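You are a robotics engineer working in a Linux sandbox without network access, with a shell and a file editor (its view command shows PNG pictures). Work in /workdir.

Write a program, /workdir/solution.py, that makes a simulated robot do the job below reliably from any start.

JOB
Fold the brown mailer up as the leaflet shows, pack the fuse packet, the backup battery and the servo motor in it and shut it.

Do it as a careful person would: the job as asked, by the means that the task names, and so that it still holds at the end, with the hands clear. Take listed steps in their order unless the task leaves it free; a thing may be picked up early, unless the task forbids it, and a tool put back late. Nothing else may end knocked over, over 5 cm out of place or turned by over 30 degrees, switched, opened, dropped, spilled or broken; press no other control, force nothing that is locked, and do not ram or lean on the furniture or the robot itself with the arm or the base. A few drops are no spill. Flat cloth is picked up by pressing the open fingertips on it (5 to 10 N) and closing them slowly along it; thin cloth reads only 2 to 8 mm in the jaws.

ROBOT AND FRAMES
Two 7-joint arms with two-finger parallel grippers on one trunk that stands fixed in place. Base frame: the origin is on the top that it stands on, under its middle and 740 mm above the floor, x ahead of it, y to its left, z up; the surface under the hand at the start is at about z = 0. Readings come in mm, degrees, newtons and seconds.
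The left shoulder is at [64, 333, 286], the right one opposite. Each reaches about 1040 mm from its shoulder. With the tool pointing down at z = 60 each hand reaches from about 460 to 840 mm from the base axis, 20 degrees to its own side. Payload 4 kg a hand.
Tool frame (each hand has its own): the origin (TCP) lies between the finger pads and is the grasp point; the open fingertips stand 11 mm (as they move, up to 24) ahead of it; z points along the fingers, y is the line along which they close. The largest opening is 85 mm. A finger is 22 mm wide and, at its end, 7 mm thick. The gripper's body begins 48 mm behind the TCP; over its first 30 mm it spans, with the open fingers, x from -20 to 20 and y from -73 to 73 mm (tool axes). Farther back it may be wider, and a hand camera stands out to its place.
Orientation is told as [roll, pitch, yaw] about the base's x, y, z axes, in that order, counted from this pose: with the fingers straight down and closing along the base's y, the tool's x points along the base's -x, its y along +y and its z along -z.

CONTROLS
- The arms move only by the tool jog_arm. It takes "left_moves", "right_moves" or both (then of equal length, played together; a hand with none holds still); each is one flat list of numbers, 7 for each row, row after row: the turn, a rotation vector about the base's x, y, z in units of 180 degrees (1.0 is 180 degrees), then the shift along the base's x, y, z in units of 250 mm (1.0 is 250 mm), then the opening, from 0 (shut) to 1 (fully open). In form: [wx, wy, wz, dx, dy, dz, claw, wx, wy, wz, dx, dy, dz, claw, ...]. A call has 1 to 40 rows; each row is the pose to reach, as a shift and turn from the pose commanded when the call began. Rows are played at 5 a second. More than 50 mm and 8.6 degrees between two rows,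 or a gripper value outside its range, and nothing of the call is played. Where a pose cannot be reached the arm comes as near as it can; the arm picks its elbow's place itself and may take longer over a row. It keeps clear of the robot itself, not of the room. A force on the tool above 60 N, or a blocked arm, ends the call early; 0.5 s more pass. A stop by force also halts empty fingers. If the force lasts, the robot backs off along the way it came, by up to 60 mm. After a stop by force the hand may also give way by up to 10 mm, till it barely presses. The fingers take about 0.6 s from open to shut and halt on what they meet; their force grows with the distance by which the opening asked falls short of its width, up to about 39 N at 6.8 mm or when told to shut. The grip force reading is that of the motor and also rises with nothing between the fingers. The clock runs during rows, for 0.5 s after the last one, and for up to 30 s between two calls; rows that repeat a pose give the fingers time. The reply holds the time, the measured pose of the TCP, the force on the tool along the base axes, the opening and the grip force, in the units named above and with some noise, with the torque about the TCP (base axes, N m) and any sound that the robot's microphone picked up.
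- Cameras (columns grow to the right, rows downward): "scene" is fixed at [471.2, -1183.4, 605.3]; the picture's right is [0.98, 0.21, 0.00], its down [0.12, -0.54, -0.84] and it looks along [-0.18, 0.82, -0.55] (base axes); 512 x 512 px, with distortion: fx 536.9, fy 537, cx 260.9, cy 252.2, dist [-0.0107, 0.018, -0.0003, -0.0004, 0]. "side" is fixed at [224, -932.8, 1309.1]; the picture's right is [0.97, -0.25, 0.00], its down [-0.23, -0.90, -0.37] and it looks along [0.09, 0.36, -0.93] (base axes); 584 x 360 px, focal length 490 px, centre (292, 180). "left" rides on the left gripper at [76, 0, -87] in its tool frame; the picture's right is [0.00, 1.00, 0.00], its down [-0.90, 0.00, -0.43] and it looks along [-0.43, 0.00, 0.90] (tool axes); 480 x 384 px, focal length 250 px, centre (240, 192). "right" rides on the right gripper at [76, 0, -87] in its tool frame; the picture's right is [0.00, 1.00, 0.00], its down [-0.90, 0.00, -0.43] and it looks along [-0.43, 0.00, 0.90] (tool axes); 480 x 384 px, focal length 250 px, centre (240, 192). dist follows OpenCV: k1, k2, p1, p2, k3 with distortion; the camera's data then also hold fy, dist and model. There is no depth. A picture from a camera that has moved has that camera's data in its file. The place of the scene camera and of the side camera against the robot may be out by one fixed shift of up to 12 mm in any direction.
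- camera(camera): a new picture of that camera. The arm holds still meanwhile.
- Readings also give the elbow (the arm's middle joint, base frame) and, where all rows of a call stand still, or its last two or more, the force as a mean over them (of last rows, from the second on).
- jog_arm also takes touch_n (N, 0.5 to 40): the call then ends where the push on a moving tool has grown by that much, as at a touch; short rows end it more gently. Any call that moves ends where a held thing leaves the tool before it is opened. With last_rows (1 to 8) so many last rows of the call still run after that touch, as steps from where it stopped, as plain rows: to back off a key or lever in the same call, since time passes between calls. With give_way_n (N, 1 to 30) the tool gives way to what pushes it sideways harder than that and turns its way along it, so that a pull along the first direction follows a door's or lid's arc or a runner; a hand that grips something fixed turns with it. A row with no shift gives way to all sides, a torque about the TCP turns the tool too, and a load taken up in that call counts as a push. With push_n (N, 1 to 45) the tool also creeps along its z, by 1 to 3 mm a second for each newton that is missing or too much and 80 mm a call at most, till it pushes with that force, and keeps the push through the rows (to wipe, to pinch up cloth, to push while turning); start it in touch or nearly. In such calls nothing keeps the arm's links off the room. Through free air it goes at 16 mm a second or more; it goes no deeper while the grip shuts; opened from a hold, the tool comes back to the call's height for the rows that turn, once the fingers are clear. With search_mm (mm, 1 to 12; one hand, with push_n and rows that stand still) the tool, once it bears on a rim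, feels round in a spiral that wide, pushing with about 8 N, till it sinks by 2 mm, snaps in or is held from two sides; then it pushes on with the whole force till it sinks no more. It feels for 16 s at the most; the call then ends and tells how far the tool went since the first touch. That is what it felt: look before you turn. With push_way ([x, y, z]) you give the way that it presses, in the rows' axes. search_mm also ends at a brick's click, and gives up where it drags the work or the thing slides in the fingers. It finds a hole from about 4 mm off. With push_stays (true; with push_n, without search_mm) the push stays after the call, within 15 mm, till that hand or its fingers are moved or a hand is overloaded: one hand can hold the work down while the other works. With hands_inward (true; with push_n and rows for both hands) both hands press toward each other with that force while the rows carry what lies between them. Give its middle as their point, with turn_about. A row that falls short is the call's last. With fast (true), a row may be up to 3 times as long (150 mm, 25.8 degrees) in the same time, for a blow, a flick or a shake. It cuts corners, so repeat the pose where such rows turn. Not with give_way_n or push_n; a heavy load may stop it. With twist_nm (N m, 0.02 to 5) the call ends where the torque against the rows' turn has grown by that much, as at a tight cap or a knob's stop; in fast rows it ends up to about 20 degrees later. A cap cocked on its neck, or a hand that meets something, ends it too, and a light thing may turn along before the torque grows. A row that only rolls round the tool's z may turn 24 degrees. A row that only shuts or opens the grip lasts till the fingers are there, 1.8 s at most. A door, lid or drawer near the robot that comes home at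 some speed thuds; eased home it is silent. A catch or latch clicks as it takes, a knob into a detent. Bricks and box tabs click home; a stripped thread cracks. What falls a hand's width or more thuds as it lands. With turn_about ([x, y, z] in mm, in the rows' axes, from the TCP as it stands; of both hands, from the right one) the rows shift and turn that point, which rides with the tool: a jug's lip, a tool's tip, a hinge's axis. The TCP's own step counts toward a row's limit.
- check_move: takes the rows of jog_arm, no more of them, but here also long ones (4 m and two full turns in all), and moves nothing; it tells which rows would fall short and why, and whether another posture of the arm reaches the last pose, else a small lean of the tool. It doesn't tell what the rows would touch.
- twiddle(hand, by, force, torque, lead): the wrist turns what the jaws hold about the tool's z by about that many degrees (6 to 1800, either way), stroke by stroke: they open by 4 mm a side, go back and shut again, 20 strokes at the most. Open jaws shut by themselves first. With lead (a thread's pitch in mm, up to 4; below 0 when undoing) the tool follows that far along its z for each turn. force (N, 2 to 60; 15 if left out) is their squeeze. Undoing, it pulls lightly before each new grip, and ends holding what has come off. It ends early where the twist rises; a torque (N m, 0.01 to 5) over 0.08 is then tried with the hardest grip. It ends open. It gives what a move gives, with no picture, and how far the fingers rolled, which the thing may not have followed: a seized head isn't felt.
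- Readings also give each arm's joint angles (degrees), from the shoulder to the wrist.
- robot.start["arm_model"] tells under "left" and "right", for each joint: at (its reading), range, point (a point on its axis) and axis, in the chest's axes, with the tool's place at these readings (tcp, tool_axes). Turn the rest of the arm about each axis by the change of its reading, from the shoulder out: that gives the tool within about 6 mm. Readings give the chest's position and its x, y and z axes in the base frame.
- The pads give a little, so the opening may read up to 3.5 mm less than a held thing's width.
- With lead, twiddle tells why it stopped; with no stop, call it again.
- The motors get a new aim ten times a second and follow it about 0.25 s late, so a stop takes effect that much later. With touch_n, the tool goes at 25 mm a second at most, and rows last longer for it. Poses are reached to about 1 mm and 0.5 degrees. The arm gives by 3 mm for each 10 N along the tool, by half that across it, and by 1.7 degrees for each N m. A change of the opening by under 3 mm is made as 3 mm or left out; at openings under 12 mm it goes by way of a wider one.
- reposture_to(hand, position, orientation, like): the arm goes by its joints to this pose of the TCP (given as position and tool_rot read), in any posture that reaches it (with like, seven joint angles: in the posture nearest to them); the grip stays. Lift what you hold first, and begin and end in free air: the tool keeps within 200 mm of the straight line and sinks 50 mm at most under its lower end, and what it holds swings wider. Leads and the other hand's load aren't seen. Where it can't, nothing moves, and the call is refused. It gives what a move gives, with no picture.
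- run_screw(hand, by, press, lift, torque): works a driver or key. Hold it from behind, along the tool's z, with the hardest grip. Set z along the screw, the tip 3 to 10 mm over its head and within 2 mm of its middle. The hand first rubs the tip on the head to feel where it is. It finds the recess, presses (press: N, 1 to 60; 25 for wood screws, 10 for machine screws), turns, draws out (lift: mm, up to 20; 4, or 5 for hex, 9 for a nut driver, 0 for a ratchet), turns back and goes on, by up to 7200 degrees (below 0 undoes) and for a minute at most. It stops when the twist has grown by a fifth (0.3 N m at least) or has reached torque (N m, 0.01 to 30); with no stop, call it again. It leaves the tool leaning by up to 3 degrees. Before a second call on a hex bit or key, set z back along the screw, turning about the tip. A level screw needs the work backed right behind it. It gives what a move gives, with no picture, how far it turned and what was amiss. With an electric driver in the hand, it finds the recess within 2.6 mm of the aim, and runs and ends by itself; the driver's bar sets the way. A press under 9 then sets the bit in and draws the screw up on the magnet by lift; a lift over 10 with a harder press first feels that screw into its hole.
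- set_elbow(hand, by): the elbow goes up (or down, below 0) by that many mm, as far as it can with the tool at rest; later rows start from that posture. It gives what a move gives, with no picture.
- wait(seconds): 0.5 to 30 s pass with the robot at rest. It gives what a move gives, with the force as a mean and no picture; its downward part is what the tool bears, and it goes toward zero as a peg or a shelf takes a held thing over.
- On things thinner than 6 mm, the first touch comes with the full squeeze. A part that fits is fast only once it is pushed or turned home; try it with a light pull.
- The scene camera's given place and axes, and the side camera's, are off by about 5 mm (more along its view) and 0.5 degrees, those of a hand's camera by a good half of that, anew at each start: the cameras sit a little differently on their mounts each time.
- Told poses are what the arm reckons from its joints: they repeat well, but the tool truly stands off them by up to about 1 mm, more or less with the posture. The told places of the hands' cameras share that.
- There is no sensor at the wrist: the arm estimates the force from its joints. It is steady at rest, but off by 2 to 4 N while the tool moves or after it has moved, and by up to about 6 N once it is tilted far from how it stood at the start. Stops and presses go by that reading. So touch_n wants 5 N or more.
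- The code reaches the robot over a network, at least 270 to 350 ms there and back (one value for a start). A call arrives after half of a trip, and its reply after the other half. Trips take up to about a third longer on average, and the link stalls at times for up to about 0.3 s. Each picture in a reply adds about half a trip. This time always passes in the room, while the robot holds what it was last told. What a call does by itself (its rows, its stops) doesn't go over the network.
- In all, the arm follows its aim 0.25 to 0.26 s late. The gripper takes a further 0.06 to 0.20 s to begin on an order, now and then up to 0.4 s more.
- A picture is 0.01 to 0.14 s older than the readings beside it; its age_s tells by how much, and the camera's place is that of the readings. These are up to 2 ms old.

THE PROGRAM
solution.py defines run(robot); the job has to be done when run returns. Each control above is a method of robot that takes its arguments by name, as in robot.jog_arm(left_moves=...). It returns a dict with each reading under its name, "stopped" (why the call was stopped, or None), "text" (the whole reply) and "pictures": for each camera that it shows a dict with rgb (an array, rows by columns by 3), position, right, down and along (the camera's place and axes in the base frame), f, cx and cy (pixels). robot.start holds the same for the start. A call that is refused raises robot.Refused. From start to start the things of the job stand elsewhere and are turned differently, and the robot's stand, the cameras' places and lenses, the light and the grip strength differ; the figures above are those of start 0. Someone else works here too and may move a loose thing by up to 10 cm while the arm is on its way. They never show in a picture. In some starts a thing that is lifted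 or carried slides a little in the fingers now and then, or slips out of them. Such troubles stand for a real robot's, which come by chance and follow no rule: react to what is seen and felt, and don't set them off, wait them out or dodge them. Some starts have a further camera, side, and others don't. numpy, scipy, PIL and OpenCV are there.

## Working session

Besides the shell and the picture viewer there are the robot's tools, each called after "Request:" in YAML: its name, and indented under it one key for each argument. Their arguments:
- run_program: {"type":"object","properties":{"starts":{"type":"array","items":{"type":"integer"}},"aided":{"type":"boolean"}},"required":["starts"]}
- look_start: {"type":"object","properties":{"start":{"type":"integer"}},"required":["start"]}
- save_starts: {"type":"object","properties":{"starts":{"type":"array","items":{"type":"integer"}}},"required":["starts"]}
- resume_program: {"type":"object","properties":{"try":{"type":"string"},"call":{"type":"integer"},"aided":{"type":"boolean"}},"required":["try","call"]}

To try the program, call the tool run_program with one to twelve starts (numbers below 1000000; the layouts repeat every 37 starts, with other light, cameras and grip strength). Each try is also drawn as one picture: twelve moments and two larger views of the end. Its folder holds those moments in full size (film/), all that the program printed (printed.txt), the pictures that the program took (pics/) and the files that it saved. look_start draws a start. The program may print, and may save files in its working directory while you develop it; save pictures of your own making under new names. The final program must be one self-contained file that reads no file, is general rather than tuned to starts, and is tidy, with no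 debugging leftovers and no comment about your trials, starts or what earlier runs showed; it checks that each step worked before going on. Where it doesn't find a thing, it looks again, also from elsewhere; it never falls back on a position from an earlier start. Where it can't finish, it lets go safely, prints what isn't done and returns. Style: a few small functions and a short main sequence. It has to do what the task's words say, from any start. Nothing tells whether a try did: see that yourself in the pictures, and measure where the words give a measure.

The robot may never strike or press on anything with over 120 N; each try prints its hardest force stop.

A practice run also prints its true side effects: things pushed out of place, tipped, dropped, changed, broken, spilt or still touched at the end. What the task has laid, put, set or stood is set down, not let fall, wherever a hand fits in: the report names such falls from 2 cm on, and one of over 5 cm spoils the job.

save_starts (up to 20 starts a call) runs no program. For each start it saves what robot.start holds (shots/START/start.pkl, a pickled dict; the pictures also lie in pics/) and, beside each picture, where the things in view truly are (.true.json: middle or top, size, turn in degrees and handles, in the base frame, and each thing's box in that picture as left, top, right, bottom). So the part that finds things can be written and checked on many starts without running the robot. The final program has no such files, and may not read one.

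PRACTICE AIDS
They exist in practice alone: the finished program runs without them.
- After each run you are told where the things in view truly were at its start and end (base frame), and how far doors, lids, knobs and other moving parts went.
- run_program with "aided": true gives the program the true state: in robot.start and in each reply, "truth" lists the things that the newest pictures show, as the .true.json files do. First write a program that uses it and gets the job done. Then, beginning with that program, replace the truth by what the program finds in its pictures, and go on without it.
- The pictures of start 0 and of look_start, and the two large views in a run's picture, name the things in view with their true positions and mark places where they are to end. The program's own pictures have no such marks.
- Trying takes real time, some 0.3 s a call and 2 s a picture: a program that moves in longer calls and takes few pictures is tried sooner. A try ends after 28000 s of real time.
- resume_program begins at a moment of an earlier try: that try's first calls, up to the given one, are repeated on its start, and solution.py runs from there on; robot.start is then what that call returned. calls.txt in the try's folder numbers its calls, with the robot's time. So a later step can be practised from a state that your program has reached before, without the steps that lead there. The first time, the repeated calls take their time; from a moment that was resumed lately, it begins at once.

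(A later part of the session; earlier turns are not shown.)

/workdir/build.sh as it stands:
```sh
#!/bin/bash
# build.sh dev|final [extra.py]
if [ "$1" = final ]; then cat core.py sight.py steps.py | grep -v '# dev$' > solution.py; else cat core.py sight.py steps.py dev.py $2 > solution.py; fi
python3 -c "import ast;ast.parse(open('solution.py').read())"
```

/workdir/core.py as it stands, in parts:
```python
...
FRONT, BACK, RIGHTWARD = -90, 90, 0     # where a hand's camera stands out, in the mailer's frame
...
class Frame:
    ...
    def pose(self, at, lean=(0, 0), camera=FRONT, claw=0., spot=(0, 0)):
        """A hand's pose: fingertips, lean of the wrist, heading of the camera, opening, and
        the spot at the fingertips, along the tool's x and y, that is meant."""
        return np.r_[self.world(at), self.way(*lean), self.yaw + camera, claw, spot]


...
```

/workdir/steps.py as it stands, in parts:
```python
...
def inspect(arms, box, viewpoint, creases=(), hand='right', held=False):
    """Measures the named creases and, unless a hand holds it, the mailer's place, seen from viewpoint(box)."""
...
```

```bash
cd /workdir && cat steps.py
```

```text
# ---------------------------------------------------------------- finding the work

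BENCH = Frame(0, 0, -45)                # u runs along the bench's front edge, v toward the leaflet
LEFT_REST = BENCH.pose((170, 90, 280), (-10, 0), RIGHTWARD)
LOOKOUTS = [BENCH.pose((620, -90, 330), (0, -15), BACK), BENCH.pose((600, -70, 170), camera=RIGHTWARD),
            BENCH.pose((560, -30, 330), (0, 15), FRONT)]
READY_JOINTS = {'left': [76, 8, 0, 100, 6, 64, -33], 'right': [-43, 5, 0, 95, -15, 80, 90]}
# Where the mailer is put so that both hands can reach what is to be folded next.
FOR_BACK, FOR_SIDES, FOR_LID = Frame(265, -449, -70), Frame(385, -335, -55), Frame(412, -298, -50)
STRIP = 800                             # the bench's u of the strip that the folding leaves free


class Mailer(Frame):
    """Where the mailer lies, and how far its creases are folded."""

    def __init__(self, place):
        super().__init__(*place.xy, place.yaw)
        self.folds = {}

    def put(self, place):
        self.xy, self.yaw = place.xy, place.yaw


def get_ready(arms):
    arms.travel({'left': [raised(arms.aim['left'], 40), LEFT_REST],
                 'right': [raised(arms.aim['right'], 20), LOOKOUTS[0]]})
    for hand, joints in READY_JOINTS.items():
        arms.repose(hand, joints)


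def survey(arms):
    """Finds the flat mailer, and measures by it how the right camera sits on its mount."""
    for attempt in range(3):
        arms.mounts['right'][:] = 0
        views = [arms.view('right', raised(pose, 25 * attempt)) for pose in LOOKOUTS]
        guess = search(views[-1], Frame(*BENCH.world([480, -70]), 0), {}, range(0, 360, 5))
        place, _, share = fit(views, guess, {}, mount=True)
        note(arms, 'survey', place, share=share, mount=arms.mounts['right'])  # dev
        if share > .7:
            return Mailer(place), views
    raise Unfinished('the flat mailer was not found')


def measure(view, box, creases, turns):
    place, folds = search(view, box, box.folds, turns), dict(box.folds)
    for crease in creases:
        folds[crease] = scan(view, place, folds, crease)
    return fit([view], place, folds, creases)


def inspect(arms, box, viewpoint, creases=(), hand='right', held=False):
    """Measures the named creases and, unless a hand holds it, the mailer's place, seen from viewpoint(box)."""
    for attempt in range(4):
        view = arms.view(hand, raised(viewpoint(box), 50 * (attempt % 2)))
        place, folds, share = measure(view, box, creases, range(-6, 7, 3))
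        if share < .6 and not held:
            place, folds, share = measure(view, box, creases, range(-45, 46, 3))
        note(arms, 'inspect', place, view=view, guess=box, creases=creases, share=share, **{c: folds[c] for c in creases})  # dev
        if share < .6:
            continue
        moved = np.linalg.norm(place.xy - box.xy) + 2 * abs(wrap(place.yaw - box.yaw))
        box.folds = folds
        if not held:
            box.put(place)
        if held or moved < 30:
            return
    raise Unfinished('the mailer does not look as it should')


def room_lean(box, u, v):
    """A lean along the mailer that keeps the right wrist off its own base."""
    base = box.local(BASES['right'])
    return np.interp(np.hypot(u - base[0], v - base[1]), [200, 290], [20, 0]) * np.sign(u - base[0])


def over_base(box):
    return box.pose((80, -10, 160), (room_lean(box, 80, -10), 0), RIGHTWARD)


def beside_lid(box):
    return box.pose((140, -30, 160), camera=RIGHTWARD)


def into_box(box):
    return box.pose((0, -15, 130), (0, -12))


# ---------------------------------------------------------------- the three things

# Each thing's length and width, the opening that takes it, and its u in the box.
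THINGS = {'fuse packet': (62, 36, 50, -52), 'backup battery': (52, 33, 47, 52), 'servo motor': (54, 41, 62, 0)}


def locate(arms, name, views=()):
    """Where a thing lies: by the views, else by new ones from the lookouts."""
    for pose in (None, *LOOKOUTS[::-1], raised(LOOKOUTS[1], 160)):
        if pose is not None:
            views = [arms.view('right', np.r_[arms.aim['right'][:2], max(300, arms.aim['right'][2]), arms.aim['right'][3:]], pose)]
        score, place = max((find_thing(view, name, BENCH.world([640, -30]), 300) for view in views),
                           key=lambda found: found[0], default=(0, None))
        note(arms, 'locate', place, name=name, score=score)  # dev
        if score > .5:
            return place
    raise Unfinished(f'the {name} was not found')


def thing_grip(place, z, gap):
    """The jaws across a thing's width, with the camera turned away from the leaflet."""
    heading = BENCH.yaw - 50 + wrap(place.yaw - BENCH.yaw + 50, 180)
    return Frame(*place.xy, heading + 90).pose((0, 0, z), (0, -12), FRONT, gap / 85)


def sight(arms, name, place):
    """Brings the right hand over a thing, and follows it if it has been moved."""
    for _ in range(5):
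        view = arms.view('right', thing_grip(place, 120, 0))
        score, seen = find_thing(view, name, place.xy)
        note(arms, 'sight', seen, view=view, name=name, score=score)  # dev
        if score > .45 and np.linalg.norm(seen.xy - place.xy) < 25:
            return seen
        place = seen if score > .45 else locate(arms, name)
    raise Unfinished(f'the {name} was not found')


def pick_up(arms, name, place):
    """Takes a thing in the right hand's jaws, and tells where it lay."""
    _, width, opening, _ = THINGS[name]
    for attempt in range(4):
        place = sight(arms, name, place)
        arms.fly('right', thing_grip(place, 80, opening), thing_grip(place, 32, opening))
        if not arms.go('right', thing_grip(place, 6.5, opening), step=5, touch_n=8):
            arms.go('right', thing_grip(place, 6.5, width - 9), rest=2)
            note(arms, 'gripped', name=name, gap=arms.gap('right'))  # dev
            if width - 7.5 < arms.gap('right') < width + 4:
                return place
            arms.go('right', thing_grip(place, 6.5, opening), rest=1)
        arms.fly('right', thing_grip(place, 60, opening))
    raise Unfinished(f'the {name} could not be picked up')


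def set_down(arms, name, way, descent):
    """Carries the held thing along way and lowers it along descent until it bears; tells whether it was set down."""
    width = THINGS[name][1]
    held, free = (width - 9) / 85, (width + 6) / 85
    lost = arms.go('right', *[with_claw(pose, held) for pose in way], loaded=True)
    if not lost and arms.gap('right') > width - 7.5:
        arms.go('right', *[with_claw(pose, held) for pose in descent], step=5, touch_n=6, loaded=True)
    note(arms, 'set', name=name, gap=arms.gap('right'), z=arms.aim['right'][2])  # dev
    if arms.gap('right') < width - 7.5:
        arms.fly('right', raised(arms.aim['right'], max(0, 100 - arms.aim['right'][2])))
        return False
    if arms.aim['right'][2] > 28:
        raise Unfinished(f'the {name} met something on its way down')
    arms.go('right', with_claw(raised(arms.aim['right'], .5), free), rest=2)
    arms.fly('right', *[with_claw(pose, free) for pose in [*descent[-2::-1], way[-1]]], step=25)
    return True


def in_the_way(name, place):
    corners = BENCH.local(place.world(CORNERS * THINGS[name][:2]))
    return corners[:, 0].min() < STRIP - 28


def free_spot(name, places):
    """The place on the free strip that is nearest to a thing and clear of the others."""
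    spots = [BENCH.world([STRIP, v]) for v in range(-205, 151, 5)]
    others = [place.xy for other, place in places.items() if other != name]
    spots = [xy for xy in spots if np.linalg.norm(others - xy, axis=1).min() >= 80]
    return Frame(*min(spots, key=lambda xy: np.linalg.norm(xy - places[name].xy)), BENCH.yaw - 90)


def make_room(arms, views):
    """Sets the things that lie where the mailer needs room aside, and tells where all of them lie."""
    for _ in range(5):
        places = {name: locate(arms, name, views) for name in THINGS}
        strays = [name for name in THINGS if in_the_way(name, places[name])]
        if not strays:
            return places
        for name in strays:
            places[name] = place = pick_up(arms, name, places[name])
            places[name] = spot = free_spot(name, places)
            if not set_down(arms, name, [thing_grip(place, 32, 0), thing_grip(spot, 32, 0)], [thing_grip(spot, 0, 0)]):
                break
            arms.fly('right', raised(arms.aim['right'], 50))
        views = [arms.view('right', LOOKOUTS[2])]
    raise Unfinished('the things could not be set aside')


def pack(arms, box, name, place):
    u = THINGS[name][3]

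    def inside(z, share):
        pose = box.pose((u * share, min(0, 10 - z / 4), z), (0, -12))
        return swung(pose, pose[:3], box.way(0, 1), -16 * u / 52)

    for _ in range(4):
        place = pick_up(arms, name, place)
        lift = 32 if box.local(place.xy)[0] > 220 else 90
        set_down(arms, name, [thing_grip(place, lift, 0), box.pose((160, -20, 90), (0, -12)), inside(90, .6), inside(75, .7)],
                 [inside(60, .8), inside(24, 1), inside(3, 1)])
        inspect(arms, box, into_box)
        view = arms.view('right', into_box(box))
        score, seen = find_thing(view, name, box.xy, top=20)
        note(arms, 'packed', seen, view=view, name=name, score=score)  # dev
        if score > .4 and np.all(abs(box.local(seen.xy)) < [76, 44]):
            return
        place = locate(arms, name)
    raise Unfinished(f'the {name} is not in the mailer')


# ---------------------------------------------------------------- front and back wall

def drag_clear(arms, box):
    """Drags the flat mailer along until its front ear can rise without meeting the right arm's base."""
    for _ in range(4):
        inspect(arms, box, over_base)
        u, v = box.local(BASES['right'])
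        beside = max(-119.5 - v, v + 10, 0)
        short = np.sqrt(max(70 ** 2 - beside ** 2, 0)) + 148 - abs(u)
        if beside > 70 or short < 6:
            return
        start = box.pose((60, 0, 12), (room_lean(box, 60, 0), 0), RIGHTWARD)
        way = box.way(-np.sign(u) * (short + 3), 0)
        arms.fly('right', start)
        arms.touch('right')
        arms.go('right', arms.aim['right'], shifted(arms.aim['right'], way), step=6, rest=2, push_n=12, push_way=[0, 0, -1])
        box.put(Frame(*(box.xy + arms.aim['right'][:2] - start[:2]), box.yaw))
        note(arms, 'dragged', box, short=short)  # dev
        arms.fly('right', raised(arms.aim['right'], 40))
    raise Unfinished('the mailer could not be drawn clear of the arm')


def raise_front(arms, box):
    """The left hand holds the base down. The right one lifts the wall by friction on its edge,
    gets under it and folds it well past upright, for the card springs back."""
    left, right, inward = unit(box.local(BASES['left'])), box.local(BASES['right']), box.way(0, 1)
    u = max((-70, -35, 35, 70), key=lambda u: 3 * min(np.hypot(u - right[0], 126 + right[1]), 290) - u * left[0])
    hold = box.pose((u + 45 * left[0], 35, 16), 35 * left, np.degrees(np.arctan2(left[1], left[0])) - 90)

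    def at(out, z, lean=0):
        return box.pose((u, -57.5 - out, z), (room_lean(box, u, -126), -lean), FRONT, spot=(-11, 0))

    def arc(fold):
        out, z = polar(np.interp(fold, [15, 45, 70, 90], [57, 54, 50, 48]), fold)
        z = np.interp(fold, [15, 45, 70, 90], [4, 32, 43, 48]) if fold < 90 else z + 2
        return at(out + 1.5, z, np.interp(fold, [45, 90], [0, 15]))

    arms.fly('right', at(68, 200), at(68, 60))
    arms.travel({'right': [at(68, 60), at(68, 7)], 'left': [shifted(hold, 60 * unit(hold[3:5]), 200), hold]})
    arms.pin('left', brace=-7 * inward)
    arms.touch('right', 8)
    table = arms.aim['right'][2]
    if box.folds.get('front', 0) < 20:
        push = dict(push_n=17, push_way=[*inward, 0])
        arms.go('right', at(58, table), step=3, rest=5, **push)
        edge = arms.aim['right']
        note(arms, 'edge', box, hand='right')  # dev
        arms.go('right', *[shifted(edge, inward * (62 - out), z) for out, z in map(polar, [62] * 15, range(3, 46, 3))], **push)
        note(arms, 'lifted', box, hand='right')  # dev
        arms.fly('right', shifted(arms.aim['right'], -25 * inward, -15), at(68, table + 4), step=15)
        box.put(Frame(*(box.xy + inward * (box.local(edge[:2])[1] + 119.5)), box.yaw))
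    arms.go('right', *map(arc, (*range(15, 60, 5), *range(60, 141, 10), 143)))
    arms.wait(10)
    note(arms, 'over', box)  # dev
    arms.fly('right', arc(115), arc(90), at(25, 55, 15), at(25, 95, 5), step=20)
    arms.unpin('left', raised(hold, 70), FOR_BACK.pose((-280, 60, 150), (-30, 0), RIGHTWARD))
    box.folds['front'] = 84
    inspect(arms, box, over_base, ['front'])
    return box.folds['front'] > 68


def pinch(arms, hand, grip):
    """Shuts the jaws on a standing wall."""
    arms.go(hand, grip)
    note(arms, 'pinch', gap=arms.gap(hand))  # dev
    if not 1.5 < arms.gap(hand) < 5:
        raise Unfinished('the jaws missed the wall')


def slide(arms, box, goal):
    """Moves the mailer over the bench by its front wall."""
    def grip(frame, z, claw):
        return frame.pose((75, -57.5, z), (room_lean(frame, 75, -57.5), 0), RIGHTWARD, claw)

    turn = wrap(goal.yaw - box.yaw)
    shares = np.linspace(0, 1, int(abs(turn) // 6) + 2)[1:]
    way = [Frame(*(box.xy + (goal.xy - box.xy) * min(1, share * max(1, abs(turn) / 60))), box.yaw + turn * share) for share in shares]
    arms.fly('right', grip(box, 95, .6), grip(box, 38, .6))
    pinch(arms, 'right', grip(box, 38, 0))
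    arms.go('right', *[grip(frame, 38, 0) for frame in way], step=25)
    arms.go('right', grip(goal, 38, .4))
    arms.fly('right', grip(goal, 100, .4))
    box.put(goal)


def raise_back(arms, box):
    """The left hand holds the left wall down. The right one lifts the far edge of the tuck, swings
    back wall and lid up as one, and then folds the back wall's crease well past upright."""
    hold, near = box.pose((-140, 0, 20), (-35, 0), RIGHTWARD), box.pose((-250, 10, 70), (-35, 0), RIGHTWARD)

    def pad(out, z, lean):
        return box.pose((-40, 57.5 + out, z), (0, lean), RIGHTWARD, .6, (0, -25.5))

    def tip(out, z, lean):
        return box.pose((-20, 57.5 + out, z), (0, lean), RIGHTWARD, 0, (0, 6))

    def chord(fold):
        return pad(*polar(np.interp(fold, [0, 10, 25], [225, 224, 219]), fold) + [0, table], 8)

    def face(fold):
        lean, (out, z) = np.interp(fold, [60, 110], [25, 0]), polar(227, fold)
        return pad(*[out, z] - polar(min(18, (z - table - 3) / np.cos(np.radians(lean))), 90 - lean), lean)

    def arc(fold):
        return tip(*polar(46, fold) + [1.5, 2], np.interp(fold, [110, 160], [30, 5]))

    arms.travel({'left': [near, raised(hold, 20), hold], 'right': [pad(200, 120, 8), pad(236, 30, 8), pad(236, 9, 8)]})
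    arms.pin('left', brace=box.way(0, 3))
    arms.touch('right')
    table = arms.aim['right'][2]
    arms.go('right', pad(225, table, 8), step=3, rest=1)
    arms.go('right', *map(chord, (*np.arange(1, 11, 1.5), *range(13, 26, 3))))
    note(arms, 'c25', box, hand='right')  # dev
    arms.go('right', pad(222, 80, 12), pad(236, 50, 20), pad(234, table + 3, 25), step=20)
    arms.go('right', *map(face, (*range(2, 21, 3), *range(25, 46, 5), *range(51, 76, 6), *range(82, 111, 7))))
    note(arms, 'p110', box, hand='right')  # dev
    arms.go('right', face(100), face(90), pad(0, 260, 10), tip(150, 240, 25), tip(195, 170, 35), tip(175, 90, 40))
    arms.go('right', tip(120, 55, 40), tip(50, 46, 40), step=25)
    arms.go('right', tip(1.5, 46, 38), step=20, turn=6)
    arms.go('right', *map(arc, (100, 110, 120, 130, 140, 150, 158)), step=12)
    arms.wait(12)
    note(arms, 'over', box)  # dev
    arms.go('right', arc(135), arc(115), arc(95), tip(20, 55, 35), tip(90, 90, 30), step=20)
    arms.unpin('left', raised(hold, 20), near)
    arms.fly('right', tip(100, 180, 20), tip(100, 280, 0), raised(beside_lid(box), 120))
    box.folds.update({'back': 85, 'lid': 9, 'left back ear': -12, 'right back ear': -12})
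    inspect(arms, box, beside_lid, ['back', 'lid'])
    return box.folds['back'] + box.folds['lid'] > 75


# ---------------------------------------------------------------- ears and side walls

def front_grip(box, side, u, z=38, claw=0.):
    return box.pose((side * u - (z - 38) * .4 * (side < 0), -57.5, z), (-22 * (side < 0), 0), RIGHTWARD, claw)


def hold_front(arms, box, side, u):
    arms.fly(SIDES[side], front_grip(box, side, u, 130, .5), front_grip(box, side, u, 38, .5))
    pinch(arms, SIDES[side], front_grip(box, side, u))


def let_go_front(arms, box, side, u):
    arms.fly(SIDES[side], front_grip(box, side, u, 38, .5), front_grip(box, side, u, 38, .5),
             front_grip(box, side, u, 130, .5), box.pose((side * 190, -20, 140), (side * 25, 0)))


def fold_ears(arms, box, side):
    """Folds both ears of one side in, well past square."""
    hand = SIDES[side]

    def at(u, v, z, out=35, inward=0):
        return box.pose((side * u, wall * v, z), (side * out, -wall * inward))

    def arc(fold):
        c, s = polar(1, fold)
        off, radius = 1.5 + 11 * abs(c) + 6 * abs(s), np.interp(fold, [30, 90], [43, 38])
        return at(95 + radius * c + off * s, 59 - radius * s + off * c, np.interp(fold, [110, 145], [15, 10]),
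                  np.interp(fold, [45, 90], [45, 38]) if wall > 0 else 35, np.interp(fold, [80, 150], [0, 20]))

    for wall in (-1, 1):
        arms.fly(hand, *([at(175, 0, 30, 37), at(175, 95, 25, 37), at(140, 90, 15, 45)] if wall > 0
                         else [at(140, 90, 100), at(138, 90, 15)]))
        arms.go(hand, *map(arc, (*range(0, 91, 15), *range(100, 155, 10), 155)), step=20, rest=10)
        note(arms, 'ear', box, hand=hand)  # dev
        arms.fly(hand, arc(135), arc(110), arc(85), at(150, 10, 30, 38), step=20)
    ears = [hand + ' front ear', hand + ' back ear']
    box.folds.update(dict.fromkeys(ears, 85))
    inspect(arms, box, lambda box: box.pose((side * 170, -30, 150), (side * 15, 0), FRONT + side * 65), ears, hand, held=True)
    return min(box.folds[ear] for ear in ears) > 55


class SideWall:
    """The poses and strokes with which a hand rolls a side wall over the ears and into its slots."""

    def __init__(self, arms, box, side):
        self.arms, self.box, self.side, self.hand = arms, box, side, SIDES[side]

    def at(self, out, z, lean=0, gap=0, spot=0, camera=FRONT):
        side = self.side
        return self.box.pose((side * (98 + out), -18, z), (side * lean, 0), camera, gap / 85, (0, side * spot))

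    def pad(self, out, z, lean=5, gap=51):
        return self.at(out, z, lean, gap, -gap / 2)

    def tip(self, out, z, lean):
        return self.at(out, z, lean, 0, 7)

    def flat(self, out, z):
        return self.at(out, z, camera=FRONT + self.side * 65)

    def jaws(self, inner, outer, z):
        return self.at((inner + outer) / 2, z, 0, outer - inner)

    def go(self, *path, **options):
        self.arms.go(self.hand, *path, **options)

    def curl(self):
        """Lifts the inner wall by its edge and curls it up on its own crease."""
        arms, pad, push = self.arms, self.pad, dict(push_n=9, push_way=[*self.box.way(-self.side, 0), 0])
        arms.fly(self.hand, pad(138, 50), pad(138, 9))
        arms.touch(self.hand)
        table = arms.aim[self.hand][2]
        self.go(pad(128, table), step=3, rest=4, **push)
        note(arms, 'edge', self.box, hand=self.hand)  # dev
        self.go(raised(arms.aim[self.hand], 24), step=3, **push)
        self.go(*[pad(*polar(63, fold) + [66, table - np.interp(fold, [25, 90], [0, 10])]) for fold in range(35, 96, 10)], step=20)
        note(arms, 'curl', self.box, hand=self.hand)  # dev
        arms.fly(self.hand, pad(95, 45), pad(130, 40), pad(140, 75), self.tip(150, 70, 20), self.tip(140, 18, 30), step=25)

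    def swing(self):
        """Swings the wall upright and presses its rim over the ears."""
        tip, flat, pad = self.tip, self.flat, self.pad
        self.go(tip(100, 16, 40), *[tip(*polar(np.interp(fold, [20, 60], [73, 77]), fold), np.interp(fold, [50, 90], [40, 10]))
                                    for fold in (12, *range(20, 91, 10))], step=13)
        note(self.arms, 'swing', self.box, hand=self.hand)  # dev
        self.go(flat(13, 78), flat(-3, 76), step=5)
        self.go(flat(-5, 67), flat(-10, 62), step=3)
        self.go(flat(-15, 58), flat(-19, 54), step=3, rest=20)
        note(self.arms, 'press', self.box, hand=self.hand)  # dev
        self.arms.fly(self.hand, flat(-10, 75), flat(15, 100), self.at(75, 100, 20), pad(110, 60, 35, 30), pad(100, 30, 35, 30), step=20)
        note(self.arms, 'rest', self.box)  # dev

    def latch(self):
        """Gathers both walls between the jaws and wipes the inner one down till its tabs click home."""
        pad, jaws, clicks = self.pad, self.jaws, self.arms.clicks
        self.go(pad(68, 44, 35, 30), pad(45, 53, 35, 30), pad(25, 55, 35, 30), pad(4, 52, 35, 30), step=10)
        self.go(pad(3, 50, 0, 42), jaws(-30, 3, 33), step=8, turn=4)
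        note(self.arms, 'E', self.box, hand=self.hand)  # dev
        self.go(jaws(-27, 2.5, 20), jaws(-20, 2, 16), step=4)
        self.go(jaws(-17, 1.5, 10), jaws(-14, 1, 4), jaws(-10.5, .5, -1), self.at(-3.3, -2), step=3.2, rest=3)
        self.go(self.at(-3.3, 10), step=1.5)
        note(self.arms, 'latched', self.box, hand=self.hand, clicks=self.arms.clicks - clicks)  # dev
        return self.arms.clicks > clicks

    def roll(self):
        """Ends with the jaws shut on the finished wall."""
        self.curl()
        self.swing()
        if not self.latch():
            raise Unfinished(f'the {self.hand} wall did not click home')
        self.box.folds.update({self.hand + ' wall': 90, self.hand + ' rim': 80, self.hand + ' inner wall': 100,
                               self.hand + ' front ear': 90, self.hand + ' back ear': 90, 'front': 90, 'back': 89})

    def let_go(self):
        self.go(self.at(-3.3, 10, gap=26), rest=1)
        self.arms.fly(self.hand, self.at(-3.3, 110, gap=26), step=25)


def make_sides(arms, box):
    inspect(arms, box, beside_lid, ['lid'])
    hold_front(arms, box, 1, 75)
    repeat('the left ears', fold_ears, arms, box, -1)
    hold_front(arms, box, -1, 65)
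    let_go_front(arms, box, 1, 75)
    repeat('the right ears', fold_ears, arms, box, 1)
    left, right = SideWall(arms, box, -1), SideWall(arms, box, 1)
    right.roll()
    let_go_front(arms, box, -1, 65)
    left.roll()
    left.let_go()
    arms.fly('left', FOR_LID.pose((-230, -20, 140), (-25, 0)))
    box.put(FOR_LID)
    right.go(right.at(-3.3, 10), step=20)
    right.let_go()
    inspect(arms, box, beside_lid, ['lid'])


# ---------------------------------------------------------------- the lid

LID_HINGE, LID_LENGTH = np.array([0, 59.7, 64.5]), 111.6


def lid_tilt(box):
    return box.folds['back'] + box.folds['lid'] - 90


def on_lid(box, pose):
    """A pose that is meant for an upright lid, for the lid as it leans."""
    return swung(pose, box.world(LID_HINGE), box.way(1, 0), lid_tilt(box))


def fold_wing(arms, box, side):
    """One finger backs the lid while the other folds the wing nearly flat on it."""
    hand = SIDES[side]

    def jaws(u, front, back):
        middle = LID_HINGE + [side * u, -(front + back) / 2, 48]
        return on_lid(box, box.pose(middle, (side * 45, 0), RIGHTWARD, (front - back) / 85))

    arms.fly(hand, jaws(170, 40, -5), jaws(170, -28, -73), jaws(133, -28, -73))
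    arms.go(hand, jaws(132, -5, -50), jaws(129, 15, -30), jaws(116, 32, -18), jaws(94, 38, -12), step=15)
    arms.go(hand, jaws(76, 33, -7), jaws(63, 19, -3), step=10)
    arms.go(hand, jaws(58, 8, -1.5), step=5, rest=15)
    note(arms, 'wing', box, hand=hand)  # dev
    arms.fly(hand, jaws(63, 20, -8), jaws(78, 36, -10), jaws(125, 36, -10), jaws(170, 40, -5), step=25)
    box.folds[hand + ' wing'] = 96
    inspect(arms, box, lambda box: box.pose((side * 190, -40, 200), (side * 20, 0), FRONT + side * 65), [hand + ' wing'], hand, held=True)
    return box.folds[hand + ' wing'] > 70


def fold_tuck(arms, box):
    """The left hand pinches the tuck from the side and rolls it forward."""
    crease = LID_HINGE + [0, 0, LID_LENGTH]

    def grip(fold, claw=0., u=60):
        pose = box.pose(crease + [-u, 0, 36], (-90, 0), RIGHTWARD, claw)
        return on_lid(box, swung(pose, box.world(crease), box.way(1, 0), fold))

    arms.fly('left', box.pose((-130, 30, 215), (-45, 0), RIGHTWARD, .7), grip(0, .7, 105), grip(0, .7))
    pinch(arms, 'left', grip(0))
    arms.go('left', *map(grip, range(8, 129, 8)), rest=5)
    note(arms, 'tuck', box, hand='left')  # dev
    arms.go('left', *map(grip, range(120, 70, -8)))
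    arms.fly('left', grip(72, .3), grip(72, .3, 105), box.pose((-165, -10, 190), (-45, 0), RIGHTWARD, .5))
    box.folds['tuck'] = 68


def fold_flaps(arms, box):
    arms.travel({'right': [box.pose((190, -40, 140), (25, 0), RIGHTWARD, .5)]})
    arms.fly('left', box.pose((-160, -60, 130), (-25, 0), RIGHTWARD))
    hold_front(arms, box, -1, 45)
    repeat('the right wing', fold_wing, arms, box, 1)
    let_go_front(arms, box, -1, 45)
    arms.fly('right', box.pose((170, -70, 130), (20, 0), RIGHTWARD, .5))
    hold_front(arms, box, 1, 40)
    fold_tuck(arms, box)
    repeat('the left wing', fold_wing, arms, box, -1)


def shut_lid(arms, box):
    """The left hand holds the box down by its rim. The right one takes lid and tuck between its open
    fingers, so that the tuck enters behind the front wall, and then presses the lid home."""
    def point(along, under, tilt):
        c, s = polar(1, tilt)
        return LID_HINGE + [25, -along * s - under * c, along * c - under * s]

    def hook(tilt, behind=0):
        back = point(np.interp(tilt, [20, 55], [90, 62]), -1.5 - behind, tilt)
        _, v, z = back - point(99.9, 33, tilt)
        gap = np.hypot(v, z)
        return box.pose(back, (0, -np.degrees(np.arctan2(z, v))), RIGHTWARD, gap / 85, (0, -gap / 2))

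    def press(along, tilt, lean=0, gap=50):
        return box.pose(point(along, -1.5, tilt), (0, -lean), RIGHTWARD, gap / 85, (0, -gap / 2))

    def front(v, z, lean):
        return box.pose((40, v, z), (0, -lean), RIGHTWARD, .35)

    aside, tilt = box.pose((-170, 0, 130), (-22, 0), -155), round(lid_tilt(box))
    arms.fly('left', aside, box.pose((-104, 15, 72), (-22, 0), -155))
    arms.pin('left', 20)
    arms.fly('right', front(-57.5, 38, 0), front(-57.5, 45, 20), front(-75, 100, 25), front(-90, 240, 0),
             raised(hook(tilt, 15), 75), step=30)
    arms.go('right', hook(tilt, 15), hook(tilt + 4), step=15)
    note(arms, 'hooked', box, hand='right')  # dev
    arms.go('right', *map(hook, (*range(tilt + 9, 56, 5), 58, 61, 64, 67)))
    note(arms, 't67', box, hand='right')  # dev
    arms.go('right', press(70, 69, 8, 70), press(82, 74, 0, 60), press(90, 79), step=6)
    arms.go('right', press(95, 85), press(95, 91), press(95, 95), step=3.5, rest=10)
    note(arms, 'pressed', box, hand='right')  # dev
    arms.fly('right', press(95, 85), press(95, 50), step=8)
    arms.unpin('left', aside, LEFT_REST)
    box.folds.update({'back': 90, 'lid': 90, 'tuck': 90})
    inspect(arms, box, lambda box: box.pose((150, -30, 110), (25, 0), RIGHTWARD), ['lid'])
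    return box.folds['lid'] > 86


# ---------------------------------------------------------------- the job

def repeat(what, step, *arguments):
    """Does a step until its own check passes."""
    if not any(step(*arguments) for _ in range(3)):
        raise Unfinished(f'{what} would not stay folded')


def run(robot):
    robot = Logged(robot)  # dev
    arms = Arms(robot)
    try:
        get_ready(arms)
        box, views = survey(arms)
        places = make_room(arms, views)
        drag_clear(arms, box)
        repeat('the front wall', raise_front, arms, box)
        slide(arms, box, FOR_BACK)
        inspect(arms, box, over_base, ['front'])
        repeat('the back wall', raise_back, arms, box)
        slide(arms, box, FOR_SIDES)
        make_sides(arms, box)
        for name in THINGS:
            pack(arms, box, name, places[name])
        fold_flaps(arms, box)
        if not shut_lid(arms, box):
            raise Unfinished('the lid is not shut')
    except (Unfinished, robot.Refused) as trouble:
        print('Not done:', trouble)
    finish(arms)  # dev
```

```bash
cd /workdir && cat dev.py allfake.py
```

```text
import pickle, os
np.set_printoptions(precision=1, suppress=True, linewidth=200)
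LOG = []; TRUTH = {}; SHORTS = []
def log(*a):
    LOG.append(' '.join(map(str, a)))
    if os.environ.get('FAKE'): return
    open('log.txt', 'a').write(LOG[-1] + '\n')
SHORT = lambda n: ''.join(w[0] for w in n.split()).upper() if n.count(' ') > 1 else n.split()[0]
class Logged:
    def __init__(s, r): s.r = r; s.start = r.start; s.Refused = r.Refused; s.n = 0; s.truth = r.start.get('truth'); s.clock = r.start['clock']
    def __getattr__(s, name):
        f = getattr(s.r, name)
        def call(**k):
            rep = f(**k); s.n += 1; s.truth = rep.get('truth'); s.clock = rep.get('clock', s.clock)
            extra = [l for l in rep['text'].split('\n') if l and not l.startswith(('clock', 'left_', 'right_', 'chest', 'left joints', 'right joints', 'stops so far'))]
            if extra and name != 'camera' and not ('touch_n' in k and 'touch' in str(rep['stopped'])): log('   #%d %s' % (s.n, name), [e[:170] for e in extra])
            return rep
        return call
def note(arms, tag, place=None, hand=None, view=None, guess=None, creases=None, **values):
    T = {x['name']: x for x in (arms.robot.truth or [])}; s = '#%d t%.0f %s' % (arms.robot.n, arms.robot.clock, tag)
    t = T.get(values.get('name', 'brown mailer'))
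    if t and place is not None: s += ' err%s' % np.r_[place.local(t['centre'][:2]), wrap(t['yaw'] - place.yaw, 180)].round(1) + (' tilt %s' % t['tilt'] if t.get('tilt') else '')
    elif place is not None: s += ' at%s' % np.r_[place.xy, place.yaw].round(1)
    s += ' ' + ' '.join('%s=%s' % (k, v if isinstance(v, str) else np.round(v, 2)) for k, v in values.items())
    if 'name' not in values: s += ' | ' + ' '.join('%s=%.0f' % (SHORT(n[13:]), x['now']) for n, x in sorted(T.items()) if n.startswith('brown mailer ') and abs(x.get('now', 0)) > 1.5)
    if hand:
        F = np.array(arms.reply[hand + '_ft_force'], float); F[:2] = F[:2] @ spin(place.yaw)
        s += ' | %s %s F%s gap %s J3 %.0f' % (hand[0], place.local(arms.measured(hand)[:3]).round(0).astype(int), F.round(0).astype(int), arms.gap(hand), arms.reply[hand + '_joint angles'][2])
    log(s)
    if view is not None and not os.environ.get('FAKE'):
        pickle.dump(dict(pic=view.picture, mount=view.mount.copy(), truth=arms.robot.truth, tag=tag, creases=creases, values=values, place=place and (*place.xy, place.yaw),
                         guess=guess and (*guess.xy, guess.yaw), folds=guess and dict(guess.folds)), open('v%03d.pkl' % arms.robot.n, 'wb'))
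def finish(arms): log('end')
"""offline reach check of the whole program, with seeing replaced by the truth"""
import sys, os; os.environ['FAKE']='1'
import fake, tab, numpy as np, solution as S
class V: pass
def go(s, verbose):
    f=fake.Fake(s, verbose); T=tab.truth(s); m=T['brown mailer']; F=lambda t:S.Frame(*t['centre'][:2],t['yaw'])
    places={n:F(T[n]) for n in S.THINGS}; print('==',s,m['centre'][:2],m['yaw'])
    S.View=lambda *a:V(); S.search=lambda v,b,*a:b if isinstance(b,S.Mailer) else F(m); S.fit=lambda v,b,folds,*a,**k:(b,folds,1); S.scan=lambda v,b,folds,c:folds[c]
    S.find_thing=lambda v,n,xy,*a,**k:(1,S.Frame(*xy,0) if k else places[n])
    if not hasattr(S,'fs'): S.fs=S.free_spot
    def fs(n,p): places[n]=S.fs(n,p); return places[n]
    S.free_spot=fs
    def note(arms,tag,*a,**k):
        f.tag=tag
        if tag=='gripped': f.gap=S.THINGS[k['name']][1]
        if tag=='pinch': f.gap=3
        if tag=='latched': arms.clicks+=1
        if tag=='locate': pass
    S.note=note; S.Arms.gap=lambda self,h:getattr(f,'gap',85)
    S.Arms.touch=lambda self,h,depth=14:(self.go(h,S.raised(self.aim[h],-min(depth,max(0,self.aim[h][2]-(66 if self.aim[h][2]>60 else 0))))),True)[1]
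    S.run(f); print('   t',round(f.t))
for s in (map(int,[a for a in sys.argv[1:] if a!='v']) if sys.argv[1:] else range(37)): go(s,'v' in sys.argv)
```

```bash
cd /workdir && cat fake.py tab.py mont.py; nproc; free -g
```

```text
"""kinematic stand-in for the robot: reach, joint limits, clearances"""
import pickle, numpy as np
from scipy.spatial.transform import Rotation as Rot
R0=np.diag([-1.,1,-1])
def rv(w): 
    t=np.linalg.norm(w)
    if t<1e-12: return np.eye(3)
    k=w/t; K=np.array([[0,-k[2],k[1]],[k[2],0,-k[0]],[-k[1],k[0],0]]); return np.eye(3)+np.sin(t)*K+(1-np.cos(t))*K@K
class Arm:
    def __init__(s,m):
        s.at=np.radians(m['at']); s.q=s.at.copy(); s.lim=np.radians(m['range']); s.P=np.array(m['point'])+[0,0,285.6]; s.A=np.array(m['axis'])
        s.tcp=np.array(m['tcp'])+[0,0,285.6]; s.T=Rot.from_matrix(np.array(m['tool_axes']).T).as_matrix()
    def fk(s,q):
        R=np.eye(3); t=np.zeros(3); P=[];A=[]
        for i in range(7):
            P.append(R@s.P[i]+t); A.append(R@s.A[i]); Ri=rv(s.A[i]*(q[i]-s.at[i])); t=R@(s.P[i]-Ri@s.P[i])+t; R=R@Ri
        return R@s.tcp+t,R@s.T,np.array(P),np.array(A)
    def ik(s,p,R,n=12):
        q=s.q.copy()
        for it in range(n):
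            x,T,P,A=s.fk(q); e=np.r_[p-x,200*Rot.from_matrix(R@T.T).as_rotvec()]
            J=np.vstack([np.cross(A,x-P).T,200*A.T]); Ji=J.T@np.linalg.inv(J@J.T+25*np.eye(6))
            z=np.zeros(7); z[2]=-.1*q[2] if it<3 else 0
            q=np.clip(q+np.clip(Ji@e+z-Ji@(J@z),-.3,.3),s.lim[:,0],s.lim[:,1])
            if it>3 and np.abs(e).max()<.05: break
        s.q=q; x,T,P,A=s.fk(q); return np.linalg.norm(p-x),np.degrees(Rot.from_matrix(R@T.T).magnitude())
    def balls(s,claw):
        x,T,P,A=s.fk(s.q); g=claw*42.5; B=[]
        for sg in(1,-1): B+=[(0,sg*(g+3),12,11),(0,sg*(g+5),-8,12),(0,sg*(g*.75+14),-32,20),(0,sg*(g*.55+30),-65,22)]
        B+=[(0,0,-70,25),(0,0,-110,40),(-42,0,-95,16),(-42,0,-118,16),(78,0,-100,20),(55,0,-120,12),(58,0,-152,25),(58,30,-152,22),(58,-30,-152,22),(0,0,-160,40),(0,0,-210,42),(0,0,-260,45)]
        B=np.array(B,float); out=[np.c_[x+B[:,:3]@T.T,B[:,3]]]
        for a,b,r in((P[5],P[3],48),(P[3],P[1],52),(P[1],P[1]*[1,1,0],50)):
            out.append(np.c_[np.linspace(a,b,8),np.full(8,r)])
        return np.vstack(out)
class Fake:
    class Refused(Exception): pass
    def __init__(s,start,verbose=True):
        s.start=pickle.load(open(f'shots/{start}/start.pkl','rb')); s.arm={h:Arm(s.start['arm_model'][h]) for h in('left','right')}
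        s.cmd={h:s.arm[h].fk(s.arm[h].q)[:2]+(1.,) for h in s.arm}; s.t=0; s.verbose=verbose; s.log=[]; s.n=0
    def reply(s,stopped=None):
        r={'clock':s.t,'stopped':stopped,'text':'','pictures':{},'right_elbow':0,'left_elbow':0}
        for h,a in s.arm.items():
            x,T,P,_=a.fk(a.q); r[h+'_position']=list(x); r[h+'_tool_rot']=list(Rot.from_matrix(T@R0).as_euler('xyz',degrees=True))
            r[h+'_ft_force']=[0,0,0]; r[h+'_finger_gap']=85*s.cmd[h][2]; r[h+'_joint angles']=list(np.degrees(a.q)); r[h+'_gripper_force']=0
        return r
    def wait(s,seconds): s.t+=seconds+.4; return s.reply()
    def camera(s,camera): s.t+=.5; r=s.reply(); r['pictures']={camera:None}; return r
    def jog_arm(s,left_moves=None,right_moves=None,touch_n=None,**k):
        mv={h:np.reshape(m,(-1,7)) for h,m in(('left',left_moves),('right',right_moves)) if m is not None}; c0=dict(s.cmd); s.n+=1
        N=len(next(iter(mv.values()))); assert N<=40; worst={h:(0,0) for h in mv}; gap=(1e9,); stopped=None; Q={h:[] for h in mv}; low=1e9; base=1e9
        for i in range(N):
            for h,m in mv.items():
                p=c0[h][0]+m[i,3:6]*250; R=rv(m[i,:3]*np.pi)@c0[h][1]; d=np.linalg.norm(p-s.cmd[h][0])
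                assert d<=50.01 and np.degrees(Rot.from_matrix(R@s.cmd[h][1].T).magnitude())<=8.61
                if touch_n:
                    s.t+=max(0,d/25-.2)
                    if (p+R[:,2]*(24-13*m[i,6]**2))[2]<1: stopped='touch'
                s.cmd[h]=(p,R,m[i,6]); worst[h]=np.maximum(worst[h],s.arm[h].ik(p,R)); Q[h].append(np.degrees(s.arm[h].q))
            L,Rr=(s.arm[h].balls(s.cmd[h][2]) for h in('left','right'))
            D=np.linalg.norm(L[:,None,:3]-Rr[None,:,:3],axis=2)-L[:,None,3]-Rr[None,:,3]
            if D.min()<gap[0]: gap=(round(D.min()),)+tuple(int(v) for v in np.unravel_index(D.argmin(),D.shape))
            for X in(L,Rr): low=min(low,(X[:20,2]-X[:20,3])[[2,3,6,7,10,11,12,13,14,15,16]].min())
            base=min(base,(np.linalg.norm(Rr[:20,None,:3]-Rr[None,-12:,:3],axis=2)-Rr[:20,None,3]-Rr[None,-12:,3]).min())
            s.t+=.2
            if stopped: break
        s.t+=.9
        msg=''
        for h in mv:
            q=np.array(Q[h]); bad='  <<<<< SHORT %s'%np.round(worst[h]) if max(worst[h])>1 else ''
            msg+=f' {h[0]}: J4 {q[:,3].min():.0f}..{q[:,3].max():.0f} J5 {q[:,4].min():.0f}..{q[:,4].max():.0f} J6 {q[:,5].min():.0f}..{q[:,5].max():.0f} J7 {q[:,6].min():.0f}..{q[:,6].max():.0f}{bad}'
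        warn='SHORT' in msg or gap[0]<25 or low<0 or base<25
        s.log.append(warn)
        if s.verbose or warn: print(f'[{s.n} t={s.t:.0f} after {getattr(s,"tag","")}]{msg} gap {gap} low {low:.0f} self {base:.0f}')
        return s.reply(stopped)
    def set_elbow(s,hand,by): r=s.reply(); r.update(right_elbow=0,left_elbow=0); return r
    def reposture_to(s,**k): return s.reply()
import json,glob,pickle,numpy as np
def truth(s):
    T={}
    for f in glob.glob(f'shots/{s}/pics/*.true.json'):
        for t in json.load(open(f))['things']: T[t['name']]=t
    return T
if __name__=='__main__':
  names=set()
  for s in range(37):
    T=truth(s); names|=set(T)
    d=pickle.load(open(f'shots/{s}/start.pkl','rb'))
    m=T['brown mailer']; i=T.get('brown mailer inside',{})
    l=T.get('leaflet',{})
    print(s,m['centre'][:2],m['size'],m['yaw'],i.get('size'),'| leaf',l.get('centre'),l.get('yaw'),'|',*[ (T[n]['centre'][:2],T[n]['yaw']) if n in T else None for n in('fuse packet','backup battery','servo motor')], list(d['pictures'])[3:])
  print(names)
import sys, numpy as np
from PIL import Image, ImageDraw
def montage(files, out, cols=3, scale=1.0, crop=None, labels=None):
    ims=[]
    for i,f in enumerate(files):
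        im=Image.open(f).convert('RGB') if isinstance(f,str) else Image.fromarray(f)
        if crop: im=im.crop(crop)
        im=im.resize((int(im.width*scale),int(im.height*scale)),Image.LANCZOS)
        d=ImageDraw.Draw(im); d.text((3,3),labels[i] if labels else (f[-32:] if isinstance(f,str) else str(i)),fill=(255,255,0))
        ims.append(im)
    w=max(i.width for i in ims);h=max(i.height for i in ims)
    rows=(len(ims)+cols-1)//cols
    M=Image.new('RGB',(w*cols,h*rows))
    for k,im in enumerate(ims): M.paste(im,((k%cols)*w,(k//cols)*h))
    M.save(out)
if __name__=='__main__':
    out=sys.argv[1]; cols=int(sys.argv[2]); scale=float(sys.argv[3])
    montage(sys.argv[4:],out,cols,scale)
2
               total        used        free      shared  buff/cache   available
Mem:               3           0           3           0           0           3
Swap:              0           0           0
```

```bash
cd /workdir && python3 - <<'E'
s=open('steps.py').read()
old="inspect(arms, box, lambda box: box.pose((side * 190, -40, 200), (side * 20, 0), FRONT + side * 65), [hand + ' wing'], hand, held=True)"
new="inspect(arms, box, lambda box: box.pose((side * 85, -20, 200), (side * 15, 0)), [hand + ' wing'], hand, held=True)"
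assert old in s
open('steps.py','w').write(s.replace(old,new))
E
./build.sh dev && time python3 allfake.py 23 v | tail -42 | cut -c1-190
```

```text
[164 t=460 after set] r: J4 134..134 J5 -33..-33 J6 3..3 J7 -105..-105 gap (144, 12, 37) low 35 self 163
[165 t=462 after set] r: J4 132..133 J5 -33..-28 J6 9..20 J7 -110..-105 gap (143, 12, 37) low 55 self 161
[166 t=463 after set] r: J4 128..131 J5 -23..-19 J6 27..33 J7 -119..-115 gap (143, 12, 37) low 137 self 163
[167 t=465 after inspect] r: J4 128..128 J5 -19..-19 J6 33..33 J7 -120..-120 gap (143, 12, 37) low 165 self 167
[168 t=469 after packed] r: J4 69..125 J5 -18..-7 J6 37..87 J7 -111..-25 gap (144, 12, 37) low 165 self 179
[169 t=472 after packed] l: J4 102..115 J5 0..14 J6 20..25 J7 -24..48 gap (113, 15, 34) low 161 self 309
[170 t=474 after packed] l: J4 78..93 J5 -0..2 J6 29..37 J7 -22..-20 gap (109, 15, 33) low 67 self 309
[171 t=475 after packed] l: J4 79..79 J5 3..3 J6 30..30 J7 -22..-22 gap (112, 20, 33) low 70 self 309
[172 t=477 after pinch] r: J4 32..62 J5 -24..-11 J6 93..112 J7 -32..-24 gap (91, 20, 32) low 70 self 314
[173 t=480 after pinch] r: J4 49..69 J5 -25..-24 J6 93..103 J7 -28..-19 gap (93, 20, 32) low 70 self 299
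[174 t=481 after pinch] r: J4 71..75 J5 -26..-25 J6 90..92 J7 -19..-19 gap (95, 20, 32) low 70 self 291
[175 t=486 after pinch] r: J4 75..75 J5 -27..-26 J6 90..90 J7 -19..-19 gap (93, 20, 32) low 70 self 291
[176 t=488 after wing] r: J4 47..75 J5 -27..-25 J6 90..106 J7 -21..-18 gap (93, 20, 32) low 70 self 291
[177 t=492 after wing] r: J4 52..92 J5 -25..-13 J6 76..104 J7 -118..-26 gap (84, 12, 0) low 70 self 227
[178 t=497 after inspect] l: J4 78..109 J5 3..32 J6 25..37 J7 -25..40 gap (84, 12, 0) low 67 self 227
[179 t=500 after inspect] r: J4 83..92 J5 -12..-4 J6 75..76 J7 -111..-25 gap (131, 12, 37) low 160 self 234
[180 t=502 after inspect] r: J4 94..126 J5 -4..2 J6 25..66 J7 -46..-27 gap (131, 12, 37) low 71 self 181
[181 t=503 after inspect] r: J4 126..126 J5 2..2 J6 25..25 J7 -46..-46 gap (131, 12, 37) low 74 self 181
[182 t=509 after pinch] l: J4 110..137 J5 -23..31 J6 -92..23 J7 -32..35 gap (67, 0, 11) low 74 self 181
[183 t=510 after pinch] l: J4 128..128 J5 -19..-19 J6 -89..-89 J7 -7..-7 gap (94, 0, 11) low 74 self 181
[184 t=518 after pinch] l: J4 124..128 J5 -24..-20 J6 -96..-89 J7 -2..127 gap (69, 0, 11) low 65 self 181
[185 t=522 after tuck] l: J4 124..125 J5 -22..-19 J6 -98..-97 J7 85..125 gap (69, 4, 11) low 68 self 181
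[186 t=526 after tuck] l: J4 122..136 J5 -72..-20 J6 -105..-19 J7 44..84 gap (67, 0, 10) low 74 self 181
[187 t=528 after tuck] l: J4 124..131 J5 -62..-34 J6 -33..-23 J7 29..44 gap (149, 0, 10) low 74 self 181
[188 t=531 after tuck] l: J4 115..124 J5 -50..-37 J6 -26..-22 J7 32..39 gap (101, 0, 10) low 74 self 181
[189 t=532 after tuck] l: J4 110..114 J5 -53..-51 J6 -21..-18 J7 40..44 gap (90, 2, 10) low 74 self 181
[190 t=537 after tuck] l: J4 109..110 J5 -56..-53 J6 -20..-18 J7 44..48 gap (91, 2, 10) low 74 self 181
[191 t=539 after wing] l: J4 110..128 J5 -56..-49 J6 -33..-20 J7 34..47 gap (89, 2, 10) low 74 self 181
[192 t=542 after wing] l: J4 68..125 J5 -134..-54 J6 -99..-6 J7 46..175  <<<<< SHORT [ 0. 39.] gap (37, 16, 21) low 74 self 181
[193 t=547 after inspect] l: J4 52..103 J5 -114..-87 J6 -100..-75 J7 175..175  <<<<< SHORT [176. 164.] gap (-4, 16, 19) low 74 self 181
[194 t=548 after inspect] l: J4 111..111 J5 3..3 J6 8..8 J7 174..174  <<<<< SHORT [253.  29.] gap (295, 7, 7) low 74 self 181
[195 t=551 after inspect] l: J4 96..96 J5 8..10 J6 20..21 J7 172..173 gap (94, 10, 11) low 74 self 181
[196 t=555 after inspect] r: J4 96..138 J5 -18..5 J6 5..69 J7 -60..-7 gap (96, 10, 11) low 68 self 137
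[197 t=558 after inspect] r: J4 97..105 J5 4..4 J6 56..67 J7 -60..-58 gap (97, 11, 10) low 79 self 240
[198 t=561 after hooked] r: J4 111..135 J5 -31..0 J6 14..49 J7 -53..-8 gap (77, 10, 10) low 79 self 154
[199 t=564 after t67] r: J4 125..133 J5 -28..-3 J6 18..34 J7 -42..-12 gap (82, 10, 10) low 79 self 157
[200 t=569 after t67] r: J4 126..128 J5 -3..-1 J6 27..33 J7 -45..-43 gap (84, 10, 10) low 79 self 173
[201 t=572 after pressed] r: J4 120..127 J5 -1..-0 J6 28..43 J7 -48..-45 gap (85, 10, 10) low 79 self 174
[202 t=581 after pressed] l: J4 55..98 J5 10..175 J6 -99..88 J7 172..175  <<<<< SHORT [509. 150.] gap (-13, 20, 30) low 103 self 193
[203 t=587 after pressed] l: J4 36..99 J5 175..175 J6 -117..-61 J7 151..175  <<<<< SHORT [356. 114.] gap (-31, 20, 30) low 159 self 193
[204 t=589 after pressed] r: J4 79..113 J5 -11..-4 J6 49..79 J7 -39..-24 gap (173, 15, 31) low 141 self 215
   t 590
real	0m5.929s
user	0m5.970s
sys	0m0.045s
```

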